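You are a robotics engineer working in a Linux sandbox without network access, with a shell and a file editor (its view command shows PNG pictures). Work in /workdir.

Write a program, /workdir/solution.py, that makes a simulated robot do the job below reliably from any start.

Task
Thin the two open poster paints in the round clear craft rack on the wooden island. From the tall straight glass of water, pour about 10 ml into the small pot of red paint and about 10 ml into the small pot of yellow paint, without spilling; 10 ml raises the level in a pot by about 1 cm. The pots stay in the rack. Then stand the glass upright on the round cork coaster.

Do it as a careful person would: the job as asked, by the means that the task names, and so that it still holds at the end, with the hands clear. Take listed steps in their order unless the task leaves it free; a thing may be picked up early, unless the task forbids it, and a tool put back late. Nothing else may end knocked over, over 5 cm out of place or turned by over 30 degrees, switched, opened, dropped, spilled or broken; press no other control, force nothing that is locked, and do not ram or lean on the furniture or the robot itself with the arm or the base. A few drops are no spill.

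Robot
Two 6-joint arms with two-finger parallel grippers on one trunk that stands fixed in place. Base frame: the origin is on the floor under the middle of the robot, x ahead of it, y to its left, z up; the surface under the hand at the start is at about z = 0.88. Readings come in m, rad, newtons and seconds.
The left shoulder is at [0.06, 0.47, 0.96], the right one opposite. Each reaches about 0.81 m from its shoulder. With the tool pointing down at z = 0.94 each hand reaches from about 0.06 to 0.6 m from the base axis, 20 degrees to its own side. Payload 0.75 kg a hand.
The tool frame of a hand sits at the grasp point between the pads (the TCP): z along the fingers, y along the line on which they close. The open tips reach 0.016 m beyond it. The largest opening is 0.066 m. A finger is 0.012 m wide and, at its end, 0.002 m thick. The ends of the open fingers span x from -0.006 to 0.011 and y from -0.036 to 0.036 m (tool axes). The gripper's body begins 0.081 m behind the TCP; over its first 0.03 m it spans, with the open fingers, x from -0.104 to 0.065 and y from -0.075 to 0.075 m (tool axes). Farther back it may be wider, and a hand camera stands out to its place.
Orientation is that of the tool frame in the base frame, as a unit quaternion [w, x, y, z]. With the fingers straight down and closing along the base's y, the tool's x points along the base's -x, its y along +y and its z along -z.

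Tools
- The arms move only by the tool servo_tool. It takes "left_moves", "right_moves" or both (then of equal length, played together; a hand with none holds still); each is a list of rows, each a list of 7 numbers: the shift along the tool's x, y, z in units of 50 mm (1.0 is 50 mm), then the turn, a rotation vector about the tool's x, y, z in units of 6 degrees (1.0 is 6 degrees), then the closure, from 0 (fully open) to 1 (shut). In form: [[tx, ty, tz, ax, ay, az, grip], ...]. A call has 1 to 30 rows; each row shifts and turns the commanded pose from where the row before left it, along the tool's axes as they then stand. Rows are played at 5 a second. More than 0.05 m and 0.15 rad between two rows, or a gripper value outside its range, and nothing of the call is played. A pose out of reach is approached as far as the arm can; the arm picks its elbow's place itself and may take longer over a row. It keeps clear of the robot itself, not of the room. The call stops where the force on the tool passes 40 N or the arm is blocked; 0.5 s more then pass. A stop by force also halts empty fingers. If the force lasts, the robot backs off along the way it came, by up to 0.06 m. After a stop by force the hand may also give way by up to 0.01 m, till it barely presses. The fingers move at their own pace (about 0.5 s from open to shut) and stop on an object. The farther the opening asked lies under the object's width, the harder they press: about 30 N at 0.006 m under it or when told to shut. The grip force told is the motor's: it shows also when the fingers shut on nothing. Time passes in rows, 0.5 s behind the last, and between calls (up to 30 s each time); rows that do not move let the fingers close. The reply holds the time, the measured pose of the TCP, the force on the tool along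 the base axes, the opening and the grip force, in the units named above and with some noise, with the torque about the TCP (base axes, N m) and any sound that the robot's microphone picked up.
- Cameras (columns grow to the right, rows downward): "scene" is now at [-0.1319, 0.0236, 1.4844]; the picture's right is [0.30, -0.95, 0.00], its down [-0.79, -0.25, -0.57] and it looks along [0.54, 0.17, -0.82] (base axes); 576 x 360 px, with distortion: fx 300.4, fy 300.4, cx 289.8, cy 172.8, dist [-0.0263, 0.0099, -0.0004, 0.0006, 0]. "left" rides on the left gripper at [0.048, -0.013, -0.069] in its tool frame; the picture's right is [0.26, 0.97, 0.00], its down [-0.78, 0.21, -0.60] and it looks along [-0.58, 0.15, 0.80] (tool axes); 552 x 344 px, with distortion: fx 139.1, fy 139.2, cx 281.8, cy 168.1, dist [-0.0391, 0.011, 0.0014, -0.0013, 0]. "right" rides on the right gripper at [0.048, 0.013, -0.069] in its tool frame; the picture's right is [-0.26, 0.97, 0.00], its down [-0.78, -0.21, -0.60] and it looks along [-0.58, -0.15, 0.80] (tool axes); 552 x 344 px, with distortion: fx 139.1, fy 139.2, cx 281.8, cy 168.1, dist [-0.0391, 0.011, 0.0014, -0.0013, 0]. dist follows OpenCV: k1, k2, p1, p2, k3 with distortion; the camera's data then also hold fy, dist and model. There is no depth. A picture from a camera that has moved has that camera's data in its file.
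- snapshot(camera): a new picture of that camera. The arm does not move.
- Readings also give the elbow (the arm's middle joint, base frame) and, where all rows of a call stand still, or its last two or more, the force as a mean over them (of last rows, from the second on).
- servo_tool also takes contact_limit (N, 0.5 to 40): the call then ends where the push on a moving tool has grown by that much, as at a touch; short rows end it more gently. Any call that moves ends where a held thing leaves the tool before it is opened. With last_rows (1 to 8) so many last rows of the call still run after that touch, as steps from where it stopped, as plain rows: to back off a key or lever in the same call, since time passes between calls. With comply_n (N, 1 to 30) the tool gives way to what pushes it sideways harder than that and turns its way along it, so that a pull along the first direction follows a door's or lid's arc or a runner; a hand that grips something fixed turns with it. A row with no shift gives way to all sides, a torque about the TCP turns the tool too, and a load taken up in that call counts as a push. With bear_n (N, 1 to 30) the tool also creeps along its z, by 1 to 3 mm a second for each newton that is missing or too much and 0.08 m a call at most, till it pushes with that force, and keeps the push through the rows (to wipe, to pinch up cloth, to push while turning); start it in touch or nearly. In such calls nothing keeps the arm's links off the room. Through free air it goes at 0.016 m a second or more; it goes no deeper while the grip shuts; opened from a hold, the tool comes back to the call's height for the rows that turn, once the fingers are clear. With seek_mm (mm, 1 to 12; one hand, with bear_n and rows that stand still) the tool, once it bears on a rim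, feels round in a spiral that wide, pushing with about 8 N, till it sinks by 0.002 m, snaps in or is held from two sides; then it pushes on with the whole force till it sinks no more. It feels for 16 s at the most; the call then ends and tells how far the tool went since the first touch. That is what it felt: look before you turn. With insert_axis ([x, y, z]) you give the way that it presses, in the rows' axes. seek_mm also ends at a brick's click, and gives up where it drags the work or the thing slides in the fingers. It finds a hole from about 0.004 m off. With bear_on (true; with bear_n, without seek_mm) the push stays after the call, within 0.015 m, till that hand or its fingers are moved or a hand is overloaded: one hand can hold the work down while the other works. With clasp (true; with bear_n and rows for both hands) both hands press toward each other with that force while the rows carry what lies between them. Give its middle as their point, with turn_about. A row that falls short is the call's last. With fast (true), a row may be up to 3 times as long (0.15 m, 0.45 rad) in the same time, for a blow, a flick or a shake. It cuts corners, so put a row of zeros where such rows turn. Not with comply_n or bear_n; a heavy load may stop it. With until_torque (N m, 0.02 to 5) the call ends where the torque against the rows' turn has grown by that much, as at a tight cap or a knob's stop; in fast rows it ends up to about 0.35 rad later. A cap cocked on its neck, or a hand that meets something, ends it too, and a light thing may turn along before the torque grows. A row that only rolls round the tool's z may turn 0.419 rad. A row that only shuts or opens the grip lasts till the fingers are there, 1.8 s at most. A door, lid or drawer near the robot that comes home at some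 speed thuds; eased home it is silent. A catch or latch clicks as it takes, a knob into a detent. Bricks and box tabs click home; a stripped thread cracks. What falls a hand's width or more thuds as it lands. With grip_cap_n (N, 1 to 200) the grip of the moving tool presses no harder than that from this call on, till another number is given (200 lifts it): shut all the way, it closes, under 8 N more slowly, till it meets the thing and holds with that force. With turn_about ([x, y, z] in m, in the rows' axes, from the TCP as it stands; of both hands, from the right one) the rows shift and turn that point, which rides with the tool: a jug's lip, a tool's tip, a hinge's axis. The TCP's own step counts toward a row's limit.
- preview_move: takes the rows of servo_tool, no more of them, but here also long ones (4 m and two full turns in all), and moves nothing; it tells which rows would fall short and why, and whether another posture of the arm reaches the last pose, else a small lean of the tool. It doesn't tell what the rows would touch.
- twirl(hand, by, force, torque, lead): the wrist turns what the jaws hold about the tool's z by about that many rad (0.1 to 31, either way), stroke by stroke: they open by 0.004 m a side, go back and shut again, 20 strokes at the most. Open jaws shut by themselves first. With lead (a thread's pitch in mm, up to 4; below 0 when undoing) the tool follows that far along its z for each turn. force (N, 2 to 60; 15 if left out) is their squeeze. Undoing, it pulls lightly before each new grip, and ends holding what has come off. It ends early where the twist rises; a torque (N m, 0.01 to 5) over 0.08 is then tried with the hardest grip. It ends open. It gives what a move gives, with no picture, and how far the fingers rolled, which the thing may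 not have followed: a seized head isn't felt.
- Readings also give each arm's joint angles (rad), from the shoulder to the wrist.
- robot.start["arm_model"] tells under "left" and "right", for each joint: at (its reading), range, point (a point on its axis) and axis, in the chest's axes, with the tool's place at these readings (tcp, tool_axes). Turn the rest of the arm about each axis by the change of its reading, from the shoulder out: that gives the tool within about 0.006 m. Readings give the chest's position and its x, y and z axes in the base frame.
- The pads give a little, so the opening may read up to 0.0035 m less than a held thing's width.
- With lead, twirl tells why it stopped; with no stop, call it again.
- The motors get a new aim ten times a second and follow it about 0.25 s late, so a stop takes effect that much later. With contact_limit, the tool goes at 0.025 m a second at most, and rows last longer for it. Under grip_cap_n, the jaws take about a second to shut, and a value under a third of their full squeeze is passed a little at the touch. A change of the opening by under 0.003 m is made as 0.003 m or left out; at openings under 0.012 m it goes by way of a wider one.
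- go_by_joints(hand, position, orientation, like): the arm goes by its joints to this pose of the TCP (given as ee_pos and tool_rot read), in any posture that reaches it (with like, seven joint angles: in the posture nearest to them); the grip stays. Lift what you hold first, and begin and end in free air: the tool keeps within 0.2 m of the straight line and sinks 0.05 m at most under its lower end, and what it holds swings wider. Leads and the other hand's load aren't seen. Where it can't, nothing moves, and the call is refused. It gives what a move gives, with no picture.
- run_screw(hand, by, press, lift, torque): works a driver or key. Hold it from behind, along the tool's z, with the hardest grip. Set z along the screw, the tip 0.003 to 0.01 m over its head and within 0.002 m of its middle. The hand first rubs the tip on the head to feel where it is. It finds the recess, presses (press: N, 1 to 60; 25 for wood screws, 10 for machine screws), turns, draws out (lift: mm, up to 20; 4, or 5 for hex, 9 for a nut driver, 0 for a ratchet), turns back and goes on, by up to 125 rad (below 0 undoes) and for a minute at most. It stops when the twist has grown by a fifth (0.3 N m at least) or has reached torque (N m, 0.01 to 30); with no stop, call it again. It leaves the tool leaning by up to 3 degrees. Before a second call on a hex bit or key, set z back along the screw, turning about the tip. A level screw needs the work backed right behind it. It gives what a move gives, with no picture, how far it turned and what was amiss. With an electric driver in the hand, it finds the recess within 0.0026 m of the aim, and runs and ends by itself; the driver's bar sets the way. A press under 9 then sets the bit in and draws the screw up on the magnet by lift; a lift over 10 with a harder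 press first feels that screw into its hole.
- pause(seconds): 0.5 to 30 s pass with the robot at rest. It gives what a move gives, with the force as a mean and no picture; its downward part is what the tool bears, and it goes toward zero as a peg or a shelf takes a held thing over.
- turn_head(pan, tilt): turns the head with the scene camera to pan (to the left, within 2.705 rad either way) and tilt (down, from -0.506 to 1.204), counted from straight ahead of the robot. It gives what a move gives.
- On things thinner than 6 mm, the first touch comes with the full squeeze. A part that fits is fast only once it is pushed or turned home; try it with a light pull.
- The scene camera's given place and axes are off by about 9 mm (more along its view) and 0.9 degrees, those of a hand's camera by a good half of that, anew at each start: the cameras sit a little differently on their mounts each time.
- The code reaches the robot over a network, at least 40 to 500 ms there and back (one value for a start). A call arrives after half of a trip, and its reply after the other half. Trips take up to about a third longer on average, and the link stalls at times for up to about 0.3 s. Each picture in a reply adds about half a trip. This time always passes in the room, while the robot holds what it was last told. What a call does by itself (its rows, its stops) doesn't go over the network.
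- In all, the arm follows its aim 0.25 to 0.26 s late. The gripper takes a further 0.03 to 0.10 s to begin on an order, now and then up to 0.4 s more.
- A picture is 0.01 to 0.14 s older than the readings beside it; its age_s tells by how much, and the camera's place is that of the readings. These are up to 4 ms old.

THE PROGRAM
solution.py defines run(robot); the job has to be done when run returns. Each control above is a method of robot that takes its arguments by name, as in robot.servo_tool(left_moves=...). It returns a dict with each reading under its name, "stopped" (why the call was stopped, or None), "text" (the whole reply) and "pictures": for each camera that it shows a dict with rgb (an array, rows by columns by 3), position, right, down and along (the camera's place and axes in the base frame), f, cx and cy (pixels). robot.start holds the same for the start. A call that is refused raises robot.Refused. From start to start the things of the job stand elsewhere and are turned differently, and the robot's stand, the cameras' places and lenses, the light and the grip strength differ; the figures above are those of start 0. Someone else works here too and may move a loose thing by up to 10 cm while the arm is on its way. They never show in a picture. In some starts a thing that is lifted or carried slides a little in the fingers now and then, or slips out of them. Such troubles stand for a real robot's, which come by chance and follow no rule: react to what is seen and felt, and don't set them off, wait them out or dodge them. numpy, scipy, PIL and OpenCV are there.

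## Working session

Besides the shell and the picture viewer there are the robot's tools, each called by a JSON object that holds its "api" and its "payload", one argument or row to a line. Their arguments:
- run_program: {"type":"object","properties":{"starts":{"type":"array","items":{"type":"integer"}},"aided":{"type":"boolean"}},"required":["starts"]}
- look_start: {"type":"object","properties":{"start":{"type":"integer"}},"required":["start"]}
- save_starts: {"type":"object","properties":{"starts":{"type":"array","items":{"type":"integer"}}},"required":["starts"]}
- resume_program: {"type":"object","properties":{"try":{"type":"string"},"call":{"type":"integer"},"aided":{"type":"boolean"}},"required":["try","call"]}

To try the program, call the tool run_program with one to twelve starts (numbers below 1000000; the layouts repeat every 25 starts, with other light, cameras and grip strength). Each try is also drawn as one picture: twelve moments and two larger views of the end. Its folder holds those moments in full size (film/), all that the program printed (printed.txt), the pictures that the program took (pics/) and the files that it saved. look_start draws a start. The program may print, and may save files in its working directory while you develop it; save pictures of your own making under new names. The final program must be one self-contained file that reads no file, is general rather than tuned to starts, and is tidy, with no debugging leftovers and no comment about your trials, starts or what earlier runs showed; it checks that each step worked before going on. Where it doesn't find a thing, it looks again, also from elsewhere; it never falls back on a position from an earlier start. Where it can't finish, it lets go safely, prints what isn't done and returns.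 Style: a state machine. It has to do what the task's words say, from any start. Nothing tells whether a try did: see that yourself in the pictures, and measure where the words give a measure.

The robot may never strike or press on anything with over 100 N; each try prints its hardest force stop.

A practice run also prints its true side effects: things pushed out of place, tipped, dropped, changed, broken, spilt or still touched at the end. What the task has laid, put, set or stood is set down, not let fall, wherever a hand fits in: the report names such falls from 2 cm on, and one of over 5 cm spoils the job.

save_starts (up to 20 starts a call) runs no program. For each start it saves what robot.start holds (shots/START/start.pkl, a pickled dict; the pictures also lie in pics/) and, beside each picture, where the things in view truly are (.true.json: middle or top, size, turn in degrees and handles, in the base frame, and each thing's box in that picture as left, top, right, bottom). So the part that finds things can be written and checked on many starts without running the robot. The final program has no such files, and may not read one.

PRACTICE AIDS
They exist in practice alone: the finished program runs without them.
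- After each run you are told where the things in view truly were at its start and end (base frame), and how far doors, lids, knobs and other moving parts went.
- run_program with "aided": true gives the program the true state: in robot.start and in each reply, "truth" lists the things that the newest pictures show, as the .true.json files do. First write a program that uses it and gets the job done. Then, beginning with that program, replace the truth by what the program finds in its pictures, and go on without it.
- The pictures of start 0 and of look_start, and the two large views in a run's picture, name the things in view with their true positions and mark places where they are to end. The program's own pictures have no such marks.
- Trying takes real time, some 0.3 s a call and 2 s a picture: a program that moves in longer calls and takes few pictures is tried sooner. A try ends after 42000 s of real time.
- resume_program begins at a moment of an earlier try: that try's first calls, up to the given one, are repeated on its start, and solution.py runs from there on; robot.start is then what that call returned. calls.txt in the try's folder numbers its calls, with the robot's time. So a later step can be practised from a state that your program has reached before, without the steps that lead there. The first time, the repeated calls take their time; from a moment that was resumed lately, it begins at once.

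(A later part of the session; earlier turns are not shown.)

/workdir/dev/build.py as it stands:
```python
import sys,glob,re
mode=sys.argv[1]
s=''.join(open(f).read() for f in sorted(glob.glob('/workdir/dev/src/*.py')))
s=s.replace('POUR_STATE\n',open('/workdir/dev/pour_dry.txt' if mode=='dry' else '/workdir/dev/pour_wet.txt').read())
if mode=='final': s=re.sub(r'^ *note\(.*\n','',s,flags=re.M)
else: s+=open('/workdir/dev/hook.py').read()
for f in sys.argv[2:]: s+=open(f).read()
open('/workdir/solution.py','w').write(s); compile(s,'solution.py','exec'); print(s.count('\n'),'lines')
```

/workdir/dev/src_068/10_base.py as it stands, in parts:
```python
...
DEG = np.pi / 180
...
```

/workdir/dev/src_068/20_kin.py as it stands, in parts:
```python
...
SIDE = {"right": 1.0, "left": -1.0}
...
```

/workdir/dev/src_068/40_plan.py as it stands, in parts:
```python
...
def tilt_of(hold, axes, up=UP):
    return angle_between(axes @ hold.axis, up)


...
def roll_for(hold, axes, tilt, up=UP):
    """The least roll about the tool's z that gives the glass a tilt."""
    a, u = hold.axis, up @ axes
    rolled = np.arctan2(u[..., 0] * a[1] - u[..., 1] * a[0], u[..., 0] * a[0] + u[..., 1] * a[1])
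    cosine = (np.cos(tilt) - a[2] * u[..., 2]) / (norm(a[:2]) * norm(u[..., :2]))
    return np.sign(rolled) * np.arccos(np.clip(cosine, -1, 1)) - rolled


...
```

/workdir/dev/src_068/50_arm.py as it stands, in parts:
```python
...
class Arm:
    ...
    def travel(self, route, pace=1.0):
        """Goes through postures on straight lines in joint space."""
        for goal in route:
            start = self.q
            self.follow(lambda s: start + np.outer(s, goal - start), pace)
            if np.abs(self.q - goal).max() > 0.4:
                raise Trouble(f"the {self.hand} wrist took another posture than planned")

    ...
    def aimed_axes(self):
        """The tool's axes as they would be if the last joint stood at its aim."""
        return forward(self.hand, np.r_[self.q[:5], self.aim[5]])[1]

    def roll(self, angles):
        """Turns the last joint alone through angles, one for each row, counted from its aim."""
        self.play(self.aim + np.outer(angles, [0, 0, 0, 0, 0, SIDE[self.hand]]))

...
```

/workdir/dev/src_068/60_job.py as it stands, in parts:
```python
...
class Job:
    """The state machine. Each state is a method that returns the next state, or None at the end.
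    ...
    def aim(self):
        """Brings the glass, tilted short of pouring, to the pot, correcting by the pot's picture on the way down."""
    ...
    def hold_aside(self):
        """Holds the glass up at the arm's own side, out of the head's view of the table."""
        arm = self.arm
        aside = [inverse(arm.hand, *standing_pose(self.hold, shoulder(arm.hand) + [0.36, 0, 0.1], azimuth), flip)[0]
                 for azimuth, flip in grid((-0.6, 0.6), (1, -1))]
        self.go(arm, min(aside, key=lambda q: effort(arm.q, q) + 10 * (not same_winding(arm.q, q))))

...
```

```bash
cd /workdir/dev; sed -n '/# ---- practice experiment/,$p' ../runs/033_start141/solution.py | cut -c1-260; cat hook.py; cat src/60_job.py
```

```text
# ---- practice experiment: dose the pots in _POTS, then tip the rest out so that the spill report measures it
_init = Job.__init__
def _init2(self, robot):
    _init(self, robot); self.to_thin = list(_POTS)
Job.__init__ = _init2
_choose = Job.choose
def _choose2(self):
    state = _choose(self)
    return self.dump if self.hold is not None and not self.to_thin else state
Job.choose = _choose2
def _dump(self):
    arm = self.arm
    self.hold_aside()
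    way = roll_for(self.hold, arm.aimed_axes(), 135 * DEG)
    if abs(arm.aim[5] + SIDE[arm.hand] * way) > 2.95:
        way = way - np.sign(way) * 270 * DEG
    arm.roll(np.linspace(0, way, 31)[1:] * 0.5)
    arm.roll(np.linspace(0, way, 31)[1:] * 0.5)
    self.robot.pause(seconds=4)
    print("tilt", round(tilt_of(self.hold, arm.axes) / DEG))
Job.dump = _dump
_CFG = {141: ([-0.123, -0.0313, 1.4989, 2.373], 'yellow', False, 0.0), 142: ([-0.1236, 0.0033, 1.49, 2.344], 'yellow', False, 0.0), 146: ([-0.1155, -0.004, 1.5021, 2.392], 'yellow', False, 0.0), 147: ([-0.1387, 0.0113, 1.4751, 2.35], 'yellow', False, 0.0), 149

def _init3(self, robot):
    global DOSE
    _init(self, robot); p = robot.start["pictures"]["scene"]; key = np.r_[p["position"], p["f"] / 100]
    s = min(_CFG, key=lambda s: norm(key - _CFG[s][0])); _, colour, self._over, dose = _CFG[s]
    self.to_thin = [colour]; DOSE = dose or DOSE; print("experiment", s, colour, self._over, DOSE)
Job.__init__ = _init3
_rise = Job.rise
def _rise2(self):
    dose = self.to_thin and self.doses.get(self.to_thin[0])
    if self._over and dose and dose.over():
        self._over = False
        for more in (0.6, 1.0, 1.4):
            peak = dose.peak + more * DEG
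            tilts = np.r_[np.arange(peak, REST_TILT, -2.1 * DEG)[::-1], np.arange(peak, REST_TILT, -6 * DEG), REST_TILT]
            self.arm.roll(roll_for(self.hold, self.arm.aimed_axes(), tilts, self.pot_up))
            self.arm.look(); note("extra", more)
    _rise(self)
Job.rise = _rise2
_aside = Job.hold_aside
def _dump2(self):
    def aside():
        _aside(self)
        if self.arm.hand == "left":
            self.arm.travel([np.r_[-1.65, self.arm.q[1:]]], 0.7)
    self.hold_aside = aside
    _dump(self)
Job.dump = _dump2


# ---- dev hook
import pickle, time, traceback
np.set_printoptions(precision=3, suppress=True, linewidth=220)
_LOG = []; _T0 = time.time(); _now = [0]
def note(*a):
    a = [round(float(x), 3) if isinstance(x, (float, np.floating)) else x for x in a]
    _LOG.append(("note", a))
    with open("say.txt", "a") as f: print("%6.1f %4.0f #%d" % (_now[0], time.time() - _T0, len(_LOG)), *a, file=f)
class _Proxy:
    def __init__(s, r): s._r = r; s.start = r.start; s.Refused = r.Refused; _LOG.append(("start", r.start))
    def __getattr__(s, n):
        def call(**k):
            rep = getattr(s._r, n)(**k); _now[0] = rep.get("t", _now[0]); _LOG.append((n, k, rep)); return rep
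        return call
_look = Arm.look
def _look2(self):
    v = _look(self); _LOG.append(("view", self.hand, v.place, v.axes, self.q.copy())); return v
Arm.look = _look2
def run(robot):
    try: Job(_Proxy(robot)).run()
    except Exception:
        note(traceback.format_exc()); print(traceback.format_exc()[-400:])
    pickle.dump([e if e[0] != "note" else ("note", [x if not isinstance(x, tuple) else tuple(x) for x in e[1]]) for e in _LOG], open("log.pkl", "wb"))
# ---------------------------------------------------------------- the job

HEAD_POSES = ((-0.05, 0.85), (-0.4, 0.75), (0.3, 0.9), (-0.15, 0.6), (-0.2, 1.1))

# Least scores for a thing to count as seen, and as kept in sight where it is known to be.
GLASS_SEEN, GLASS_KEPT, OUTLINE_SEEN, OUTLINE_KEPT = 0.62, 0.42, 0.42, 0.3
COASTER_SEEN, CORK_CLEAR, CORK_SEEN, CORK_KEPT = 0.62, 0.52, 0.38, 0.28
POT_SEEN, POT_KEPT = 0.3, 0.2

MOST_AIMS, MOST_TROUBLES, MOST_STEPS = 3, 18, 200


class Job:
    """The state machine. Each state is a method that returns the next state, or None at the end.

    survey -> choose -> take -> choose -> aim -> read_level <-> pour, the same for the
    second pot, then choose -> set_on_coaster -> finish

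    Where one arm does not reach both the glass and the next place, or the glass has slid in the
    fingers, stand_aside or put_back sets it on the table to be taken anew. Trouble in a state leads to recover.
    """

    def __init__(self, robot):
        self.robot = robot
        self.arms = {hand: Arm(robot, hand) for hand in SIDE}
        self.mishaps = (Trouble, robot.Refused, ValueError, IndexError)
        self.world = self.bare = self.home = self.stance = self.table_offset = None
        self.arm, self.hold, self.up = None, None, UP
        self.to_thin, self.pourers, self.doses = ["red", "yellow"], {}, {}
        self.way, self.mouth, self.pot_up = None, None, UP
        self.tried, self.dazzling_sights, self.setbacks = [], [], Counter()
        self.stale = self.doubtful = self.on_coaster = False
        self.troubles, self.relayed = 0, False

    def run(self):
        state, steps = self.survey, 0
        while state is not None:
            steps += 1
            if (steps > MOST_STEPS or self.troubles > MOST_TROUBLES) and state != self.finish:
                state = self.give_up
            note("STATE", state.__name__)
            try:
                state = state()
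            except self.mishaps as trouble:
                print(f"{state.__name__}: {trouble}")
                note("TROUBLE", str(trouble), "" if isinstance(trouble, Trouble) else __import__("traceback").format_exc())
                self.troubles += 1
                state = self.recover

    # ------------------------------------------------------------ states

    def survey(self):
        """With the arms out of the way, finds the rack, the glass and the coaster with the head's camera."""
        for arm in self.arms.values():
            if self.hold is not None and arm is self.arm:
                self.hold_aside()
            else:
                self.park(arm)
        world, former = None, self.world
        for pan, tilt in HEAD_POSES:
            self.robot.turn_head(pan=pan, tilt=tilt)
            view = View(self.robot.snapshot(camera="scene")["pictures"]["scene"])
            rack = None if world else find_rack(view)
            if rack:
                world, self.bare = World(*rack), bare_spots(view)
            if world and world.glass is None and self.hold is None:
                foot, score = find_glass(view, world.pivot)
                note("glass", foot, score)
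                known = former and former.glass is not None and norm(foot + former.offset - former.glass) < 0.06
                world.glass = foot if score > (GLASS_KEPT if known else GLASS_SEEN) else None
            if world and world.coaster is None:
                spot, score = find_coaster(view, world.pivot)
                note("coaster from head", spot, score)
                world.coaster = spot if score > COASTER_SEEN else None
            found = world and (world.glass is not None or self.hold is not None)
            if found and world.coaster is not None:
                break
        if not found:
            self.troubles += 4
            raise Trouble("the rack or the standing glass was not found")
        if former:
            world.shift(former.offset)
            world.coaster = former.coaster if world.coaster is None else world.coaster
        self.world, self.stale = world, False
        return self.choose

    def choose(self):
        """Decides which arm does what next."""
        dose = self.doses.get(self.to_thin[0]) if self.to_thin else None
        if dose and dose.over():
            print(f"The {self.to_thin.pop(0)} paint has got about {dose.given():.1f} ml.")
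            self.tried = []
        hand = self.pourer(self.to_thin[0]) if self.to_thin else "right"
        if self.hold is None:
            self.arm = self.arms[hand]
            if self.stance_score(hand, self.world.glass) < (0.0 if self.relayed else 0.014):
                self.arm = max(self.arms.values(), key=lambda arm: self.stance_score(arm.hand, self.world.glass))
                self.setbacks[hand] += self.relayed
            return self.take
        if self.arm.hand != hand or not self.hold_serves():
            return self.stand_aside
        return self.aim if self.to_thin else self.set_on_coaster

    def take(self):
        """Takes the glass under its rim and lifts it."""
        arm, world = self.arm, self.world
        if arm.grip:
            arm.set_grip(0.0)
        rim, axis = self.sight_glass(self.taking_stance())
        stance = self.taking_stance()
        self.go(arm, stance.before)
        rim, axis = self.standing_glass(arm.look(), rim, axis, 0.04)
        for distance, looks in ((0.045, 1), (0.03, 4), (0.018, 1), (0.0, 1)):
            for _ in range(looks):
                axes = turn_onto(UP, axis) @ standing_pose(USUAL_HOLD, world.glass, stance.azimuth)[1]
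                place = stand_off(rim - axes @ USUAL_HOLD.rim, stance.azimuth, distance)
                arm.settle(place, axes, tries=1 if distance else 2, pace=0.2)
                rim, axis = self.standing_glass(arm.look(), rim, axis, 0.025 if distance > 0.04 else 0.018)
                note("aside", (rim - GRIP_UNDER_RIM * axis - arm.place) @ arm.axes * 1e3)
                if abs((rim - GRIP_UNDER_RIM * axis - arm.place) @ arm.axes[:, 1]) < 0.0013:
                    break
        if norm(rim - arm.place - arm.axes @ USUAL_HOLD.rim) > 0.01:
            raise Trouble("the glass is not between the fingers")
        world.shift((rim - GLASS_HEIGHT * UP - world.glass) * UP)
        self.home, self.table_offset, world.glass = world.glass - world.offset, world.offset, None
        self.hold, self.up = Hold((rim - arm.place) @ arm.axes, axis @ arm.axes), axis
        self.on_coaster, self.stance, self.tried = False, stance, []
        arm.set_grip(1.0)
        self.check_hold()
        self.up = arm.axes @ self.hold.axis
        for rise in (0.025, LIFT - 0.025):
            arm.glide(arm.place + rise * UP, arm.axes)
            self.check_hold()
            if not self.hold_serves():
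                return self.put_back
        self.relayed = False
        return self.choose

    def put_back(self):
        """Lowers a glass that has slid in the fingers as it was lifted straight back to where it stood."""
        print("The glass slid in the fingers and is put back.")
        self.troubles += 1
        self.lower(self.home + self.world.offset, self.stance)
        self.let_go(self.stance)
        return self.choose

    def aim(self):
        """Brings the glass, tilted short of pouring, to the pot, correcting by the pot's picture on the way down."""
        arm, colour = self.arm, self.to_thin[0]
        way = self.pouring_way(colour)
        if way is None or len(self.tried) >= MOST_AIMS:
            print(f"aim: the {arm.hand} hand's grip does not serve for the {colour} pot")
            self.troubles += 2
            self.setbacks[arm.hand, colour] += 1
            del self.pourers[colour]
            return self.stand_aside
        self.tried.append(way)
        self.go(arm, way.hover)
        mouth, up = self.sight_pot(colour), UP
        if not fit_to_pour(self.hold):
            return self.choose
        self.world.shift(mouth - self.world.pots[colour])
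        way = self.pouring_way(colour, near=way)
        for above in (0.06, 0.025, 0.008, 0.0, 0.0, 0.0, 0.0):
            hold = self.hold
            place, axes = pouring_pose(hold, mouth, way.azimuth, way.spin, way.height, up)
            arm.settle(raised(arm.hand, hold, place, axes, above), tilted(hold, axes, READY_TILT, up),
                       tries=1 if above else 2)
            view = self.check_hold()
            if slid(hold, self.hold):
                raise Trouble("the glass slid in the fingers")
            if arm.borne:
                note("borne", way.height)
                way = way._replace(height=way.height + 0.008)
            mouth, axis, seen = fit_pot(self.past_glass(view), colour, mouth, up, 0.015 if above > 0.05 else 0.008)
            note("pot", colour, mouth * 1e3, axis[:2] / DEG, seen)
            if seen < (POT_KEPT if colour in self.doses else POT_SEEN):
                raise Trouble(f"the {colour} pot was lost from sight")
            up = unit(up + 0.4 * (axis - up))
            self.way, self.mouth, self.pot_up = way, mouth, up
            miss = self.lip_miss(mouth)
            note("miss", miss * 1e3)
            if above == 0 and norm(miss[:2]) < 0.002 and -0.002 < miss[2] < 0.0025 and not arm.borne:
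                break
        if norm(miss[:2]) > 0.004 or not -0.003 < miss[2] < 0.007 or arm.borne:
            raise Trouble(f"the lip could not be brought over the {colour} pot")
        if colour in self.doses:
            self.doses[colour].unsettle(2.5 * DEG)
        arm.relax()
        arm.roll(np.array([0.4, 0.8, 1.0]) * roll_for(self.hold, arm.aimed_axes(), REST_TILT, up))
        return self.read_level

POUR_STATE

    def stand_aside(self):
        """Stands the glass on the table, for the arm that is needed next to take it."""
        taker = self.pourer(self.to_thin[0]) if self.to_thin else "right"
        self.set_on_table(taker)
        self.relayed = True
        return self.choose if taker == self.arm.hand else self.survey

    def set_on_coaster(self):
        """Stands the glass on the middle of the coaster. A grip that has slid too much to reach it is taken anew."""
        arm, world = self.arm, self.world
        if world.coaster is None:
            self.stale = True
            raise Trouble("the coaster was not found")
        former = self.back_to_table()
        stance = self.setting_stance(world.coaster)
        if self.spare_over(world.coaster, stance) < SPARE_REACH and not fit_to_pour(self.hold):
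            self.world = former
            return self.stand_aside
        self.go(arm, stance.above, former)
        hold, expected, world.coaster = self.hold, world.coaster, self.sight_coaster()
        if norm(world.coaster - expected) > 0.04 or slid(hold, self.hold):
            return self.choose
        arm.settle(*self.upright_pose(world.coaster + 0.05 * UP, stance.azimuth), tries=1)
        self.follow_coaster(0.03)
        for last in (False, False, True):
            foot = self.lower(world.coaster, stance)
            world.coaster = at_height(world.coaster, foot[2])
            self.follow_coaster(0.025)
            note("touch", (world.coaster - foot) * 1e3)
            if last or norm(world.coaster - foot) < 0.008:
                break
            arm.glide(arm.place + 0.03 * UP, arm.axes)
        spot, score = find_coaster_below(self.let_go(stance), world.glass, 0.06)
        note("placed", (spot - world.glass) * 1e3, score)
        if score < CORK_SEEN or norm(spot - world.glass) > 0.016:
            raise Trouble("the glass does not stand on the coaster's middle")
        self.on_coaster = True
        return self.finish
< truncated lines 308-401 >
...t * (taker != arm.hand) - 0.2 * max(inland - spot[0], 0) - 0.01 * norm(spot - home))

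        spot = max([home, *spots[clear][::clear.sum() // 70 + 1]], key=worth)
        note("relay", spot, worth(spot), clear.sum())
        if worth(spot) < -0.025:
            self.stale = True
            raise Trouble("no bare place on the table can be reached")
        return spot

    def spare_over(self, foot, stance):
        """The reach that is left over with the glass lifted above a spot."""
        return inverse(self.arm.hand, *self.upright_pose(foot + LIFT * UP, stance.azimuth), stance.flip)[1]

    def setting_stance(self, foot):
        """The stance for setting the glass on a spot, planned a little short if that lies beyond the easy reach."""
        arm = self.arm

        def worth(way):
            return way.score - 0.002 * effort(arm.q, way.above) - 0.4 * max(0.075 - self.spare_over(foot, way), 0)

        for short in (0.0, 0.012, 0.024, 0.036, 0.05):
            spot = foot + short * unit(across(shoulder(arm.hand) - foot, UP))
            stances = [way for way in plan_stances(self.world, arm.hand, self.hold, spot)
                       if same_winding(arm.q, way.above)]
            if stances:
                return max(stances, key=worth)
        raise Trouble("the place for the glass cannot be reached")

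    def pouring_way(self, colour, near=None):
        """The best way to pour with the present grip, or None. It shuns failed ways, or stays near a given one."""
        arm = self.arm
        ways = [way for way in plan_pours(self.world, arm.hand, self.hold, colour) if same_winding(arm.q, way.hover)
                and (near is None or way.flip == near.flip and np.abs(way.hover - near.hover).max() < 0.5)]

        def worth(way):
            failures = sum(abs(way.azimuth - old.azimuth) < 10 * DEG and way.spin == old.spin
                           for old in self.tried if old is not near)
            dazzle = sum(max(20 * DEG - angle_between(way.sight, sight), 0) for sight in self.dazzling_sights)
            return way.score - 0.001 * effort(arm.q, way.hover) - 0.002 * failures - 0.03 * dazzle

        note("way", *([(w.azimuth / DEG, w.spin / DEG, w.height, w.flip, w.score * 1e3) for w in [max(ways, key=worth, default=near)] if w] or [(0, 0, 0)])[0])
        return max(ways, key=worth, default=near)

    # ------------------------------------------------------------ looking

    def sight_glass(self, stance):
        """Finds the glass anew from above with the hand's camera, and returns its rim and axis."""
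        arm, world = self.arm, self.world
        looks = [inverse(arm.hand, world.glass + 0.26 * UP - back * heading(stance.azimuth),
                         side_grip_axes(stance.azimuth, pitch * DEG), stance.flip)
                 for back, pitch in ((0.13, 40), (0.11, 30), (0.09, 20), (0.07, 12))]
        looks = [q for q, spare in looks if spare > SPARE_REACH and same_winding(q, stance.before) and q[2] < 2.6
                 and ((q > JOINT_LOW + 0.1) & (q < JOINT_HIGH - 0.1)).all() and world.clearance(arm.hand, q) > 0.035]
        for look in looks[:2] or [stance.above]:
            self.go(arm, look)
            view = arm.look()
            rim, axis, score = fit_standing_glass(view, world.glass + GLASS_HEIGHT * UP, UP, 0.06)
            note("sight", (rim - GLASS_HEIGHT * UP - world.glass) * 1e3, axis[:2] / DEG, score, water_shows(view, rim, axis))
            if score > OUTLINE_SEEN and water_shows(view, rim, axis):
                off = (rim - world.glass) * [1, 1, 0]
                self.doubtful = norm(off) > 0.028 and not self.doubtful
                if self.doubtful:
                    raise Trouble("the glass may have been moved")
                world.shift(off)
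                return rim, axis
        self.troubles += 2
        raise Trouble("the hand's camera does not show the glass")

    def standing_glass(self, view, rim, axis, reach):
        """Rim and axis of the standing glass, measured anew."""
        rim, new_axis, score = fit_standing_glass(view, rim, axis, reach)
        note("rim", rim * 1e3, new_axis[:2] / DEG, score, water_shows(view, rim, new_axis))
        if (score < (OUTLINE_KEPT if water_shows(view, rim, new_axis) else OUTLINE_SEEN)
                or angle_between(new_axis, UP) > 14 * DEG):
            raise Trouble("the glass does not stand where it was seen")
        self.world.glass = at_height(rim, self.world.glass[2])
        return rim, unit(axis + new_axis)

    def check_hold(self):
        """Makes sure that the glass is in the fingers and measures how it sits there. Returns the picture."""
        arm = self.arm
        for sunk in (0.0, 0.03, 0.0):
            if not 0.05 < arm.gap < 0.064:
                self.hold, self.world.glass = None, at_height(arm.place, TABLE + self.world.offset[2])
                raise Trouble("the glass is not in the fingers")
            view = arm.look()
            rim, axis, score = fit_held_glass(arm.in_tool(view), self.hold.rim - sunk * self.hold.axis, self.hold.axis)
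            note("hold", rim * 1e3, axis / DEG, score)
            seen, known = Hold(rim, axis), self.hold
            if score > (OUTLINE_SEEN if slid(known, seen) else OUTLINE_KEPT):
                self.hold = seen if slid(known, seen) else Hold((rim + known.rim) / 2, unit(axis + known.axis))
                return view
        raise Trouble("the held glass was not made out")

    def past_glass(self, view):
        arm = self.arm
        return view.behind(glass_mask(view, arm.place + arm.axes @ self.hold.rim, arm.axes @ self.hold.axis))

    def look_round(self, *shifts):
        """Pictures past the held glass: from here, then from each shift (ahead, left, up) that there is room for."""
        arm = self.arm
        start, axes, ahead = arm.place, arm.axes, unit(across(arm.axes[:, 2], UP))
        yield self.past_glass(self.check_hold())
        for shift in np.array(shifts) @ [ahead, np.cross(UP, ahead), UP]:
            place = drawn_in(arm.hand, start + shift, axes)
            if self.world.clearance(arm.hand, arm.solve(place, axes), self.hold) > 0.01:
                arm.settle(place, axes, tries=1)
                yield self.past_glass(self.check_hold())

    def sight_pot(self, colour):
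        """The pot's mouth as the hand's camera finds it from high above."""
        expected = self.world.pots[colour]
        for view in self.look_round((-0.035, 0, 0.02), (0, 0.03, 0.01), (0, -0.03, 0.01)):
            patch = at_height(find_pot(view, colour, expected, 0.08)[0], expected[2])
            mouth, _, seen = max(fit_pot(view, colour, expected, UP, 0.045), fit_pot(view, colour, patch, UP, 0.02),
                                 key=lambda fit: fit[2])
            note("sight pot", (mouth - expected) * 1e3, seen)
            if seen > POT_SEEN and norm(mouth - expected) < 0.07:
                return mouth
        self.stale = True
        raise Trouble(f"the hand's camera does not show the {colour} pot")

    def sight_coaster(self):
        """The coaster's middle as the hand's camera finds it from above, where the glass may hide most of it."""
        sights = []
        for view in self.look_round((0.045, 0, 0), (0.02, -0.04, 0), (0.02, 0.04, 0)):
            sights.append(find_coaster_below(view, self.world.coaster, 0.13))
            note("coaster", sights[-1][0] * 1e3, sights[-1][1])
            if sights[-1][1] > CORK_CLEAR:
                break
        spot, score = max(sights, key=lambda sight: sight[1])
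        if score < CORK_SEEN:
            self.stale = True
            raise Trouble("the hand's camera does not show the coaster")
        return spot

    def follow_coaster(self, reach):
        """Makes sure that the coaster is still under the glass, and corrects its place if it shows clearly."""
        spot, score = find_coaster_below(self.past_glass(self.check_hold()), self.world.coaster, reach)
        note("coaster", spot * 1e3, score)
        if score < CORK_KEPT:
            self.stale = True
            raise Trouble("the coaster is not under the glass")
        if score > CORK_CLEAR:
            self.world.coaster = spot

    def lip_miss(self, mouth):
        """How far the lip would be from its planned place if the glass were now rolled to the tilt for pouring."""
        up = self.pot_up
        axes = tilted(self.hold, self.arm.axes, POUR_TILT, up)
        axis = axes @ self.hold.axis
        lip = self.arm.place + axes @ self.hold.rim - GLASS_RADIUS * unit(across(up, axis))
        return lip - (mouth + self.way.height * up - LIP_BACK * unit(across(axis, up)))

    # ------------------------------------------------------------ moving

    def go(self, arm, goal, *other_worlds):
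        hold = self.hold if arm is self.arm else None
        route = plan_route((self.world, *other_worlds), arm.hand, hold, arm.q, goal)
        note("route", arm.hand, arm.q, route)
        if route is None:
            raise Trouble(f"the {arm.hand} arm has no clear way")
        arm.travel(route, 1.0 if hold is None else 0.7)

    def park(self, arm):
        if arm.place[2] < TABLE + 0.24:
            arm.glide(drawn_in(arm.hand, at_height(arm.place, TABLE + 0.25), arm.axes), arm.axes, 0.7)
        if np.abs(arm.q - PARKED).max() > 0.15:
            if self.world is None:
                arm.travel([PARKED])
            else:
                self.go(arm, PARKED)

    def hold_aside(self):
        """Holds the glass up at the arm's own side, out of the head's view of the table."""
        arm = self.arm
        aside = [inverse(arm.hand, *standing_pose(self.hold, shoulder(arm.hand) + [0.36, 0, 0.1], azimuth), flip)[0]
                 for azimuth, flip in grid((-0.6, 0.6), (1, -1))]
        self.go(arm, min(aside, key=lambda q: effort(arm.q, q) + 10 * (not same_winding(arm.q, q))))

    def back_away(self):
        """Takes the held glass up, or draws the open fingers back from the standing one."""
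        arm = self.arm
        if self.hold is not None:
            self.bend_elbow()
            self.rise()
        elif arm is not None and arm.place[2] < TABLE + 0.19:
            arm.set_grip(0.0)
            arm.glide(arm.place - STAND_OFF * arm.axes[:, 2], arm.axes)

    def bend_elbow(self):
        """Bends a nearly straight elbow as far as there is room, since lifting such an arm ends in a stop by force."""
        arm = self.arm
        bent = arm.q + np.outer(np.arange(0.04, BENT_ELBOW - arm.q[2], 0.02), [0, 0, 1, 0, 0, 0])
        arm.travel([q for q in bent if self.world.clearance(arm.hand, q, self.hold) > 0][-1:], 0.3)

    def rise(self):
        """Rolls the held glass back from a pouring tilt and takes it up, clear of the rack."""
        arm, hold = self.arm, self.hold
        if tilt_of(hold, arm.axes, self.pot_up) > READY_TILT + 2 * DEG:
            arm.roll(np.array([0.3, 0.6, 0.85, 1.0]) * roll_for(hold, arm.axes, READY_TILT, self.pot_up))
        place, axes = arm.place, arm.axes
        height = TABLE + 0.21 + self.world.offset[2] - place[2]
        if height > 0.03:
            arm.glide(drawn_in(arm.hand, place + 0.03 * UP, axes), axes)
            easier = tilted(hold, axes, HOVER_TILT) if tilt_of(hold, axes) > HOVER_TILT else axes
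            arm.glide(raised(arm.hand, hold, place, easier, height), easier, 0.5)

    def back_to_table(self):
        """Shifts the world back to how the arm found it at the glass, since its errors at a pot are others.

        Returns the world as it was, which still holds where the arm now is.
        """
        former = copy(self.world)
        self.world.shift(self.table_offset - self.world.offset)
        return former

    def set_on_table(self, taker):
        """Stands the glass on bare table, well in from its edge."""
        former = self.back_to_table()
        foot = self.bare_place(taker)
        stance = self.setting_stance(foot)
        self.go(self.arm, stance.above, former)
        margin = table_margin(self.past_glass(self.check_hold()), foot)
        note("margin", margin * 1e3)
        if margin < GLASS_RADIUS + 0.007:
            self.table_offset = self.table_offset + [GLASS_RADIUS + 0.014 - margin, 0, 0]
            raise Trouble("the place for the glass is too near the table's edge")
        self.lower(foot, stance)
        self.let_go(stance)

    def upright_pose(self, foot, azimuth):
        """Tool pose for the glass upright on a spot, by the vertical that was measured when it was taken."""
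        axes = turn_onto(UP, self.up) @ standing_pose(self.hold, foot, azimuth)[1]
        return foot + GLASS_HEIGHT * self.up - axes @ self.hold.rim, axes

    def lower(self, foot, stance):
        """Lowers the glass on to a spot until it is borne, and returns where its foot then is."""
        arm = self.arm
        self.check_hold()
        place, axes = self.upright_pose(foot, stance.azimuth)
        over = np.clip(arm.place[2] - place[2], 0, 0.03)
        arm.settle(place + over * UP, axes, tries=2)
        arm.glide(place + 0.6 * over * UP, axes, 0.15)
        stalled, drift = 0, arm.drift
        while stalled < (1 if arm.borne else 3):
            height, (aim_place, aim_axes) = arm.place[2], forward(arm.hand, arm.aim)[:2]
            arm.play(np.array([arm.solve(aim_place - s * UP, aim_axes) for s in (0.002, 0.004, 0.006)]))
            note("lower", (arm.place - place) * 1e3, arm.borne)
            stalled = stalled + 1 if height - arm.place[2] < 0.002 else 0
            if arm.place[2] < place[2] - 0.04 or aim_place[2] < place[2] - 0.08:
                raise Trouble("the glass did not come to stand")
        arm.drift = drift
        arm.relax()
        return arm.place + arm.axes @ (self.hold.rim - GLASS_HEIGHT * self.hold.axis)

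    def let_go(self, stance):
        """Lets go of the standing glass and backs away. Returns a picture of what lies round it.

        A glass that was set down a little aslant leans on one finger, so the hand gives way to it as it leaves.
        """
        arm, hold = self.arm, self.hold
        rim, axis = arm.place + arm.axes @ hold.rim, arm.axes @ hold.axis
        arm.set_grip(0.0)
        self.hold, self.world.glass = None, rim - GLASS_HEIGHT * UP
        for back in (0.0, 0.003, 0.007, 0.01, STAND_OFF - 0.02):
            rim, axis, _ = fit_standing_glass(arm.look(), rim, axis, 0.008, 3.5 * DEG)
            aside = across(rim - arm.place, axis) @ arm.axes[:, 1] - across(hold.rim, hold.axis)[1]
            note("lean", aside * 1e3, (rim - GLASS_HEIGHT * UP - self.world.glass) * 1e3, axis[:2] / DEG, _)
            place = arm.place + 1.5 * np.clip(aside, -0.0025, 0.0025) * arm.axes[:, 1]
            arm.glide(stand_off(place, stance.azimuth, back), arm.axes, 0.2)
        view = arm.look()
        rim, axis = self.standing_glass(view, rim, axis, 0.015)
        self.world.glass = rim - GLASS_HEIGHT * axis
        return view.behind(glass_mask(view, rim, axis))


def run(robot):
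    Job(robot).run()
```

```bash
cd /workdir/dev; cat > tipout.py <<'E'

# ---- practice experiment: dose the pots in _POTS, then tip the rest out so that the spill report measures it
_init = Job.__init__
def _init2(self, robot):
    _init(self, robot); self.to_thin = list(_POTS)
Job.__init__ = _init2
_choose = Job.choose
def _choose2(self):
    state = _choose(self)
    return self.dump if self.hold is not None and not self.to_thin else state
Job.choose = _choose2
def _dump(self):
    arm = self.arm
    self.hold_aside()
    if self.arm.hand == "left":
        self.arm.travel([np.r_[-1.65, self.arm.q[1:]]], 0.7)
    way = roll_for(self.hold, arm.aimed_axes(), 135 * DEG)
    if abs(arm.aim[5] + SIDE[arm.hand] * way) > 2.95:
        way = way - np.sign(way) * 270 * DEG
    arm.roll(np.linspace(0, way, 31)[1:] * 0.5)
    arm.roll(np.linspace(0, way, 31)[1:] * 0.5)
    self.robot.pause(seconds=4)
    print("tilt", round(tilt_of(self.hold, arm.axes) / DEG))
Job.dump = _dump
E
echo "_POTS=['red']" > pots_r.py; echo "_POTS=['yellow']" > pots_y.py; python build.py wet tipout.py pots_r.py
```

```text
1902 lines
```

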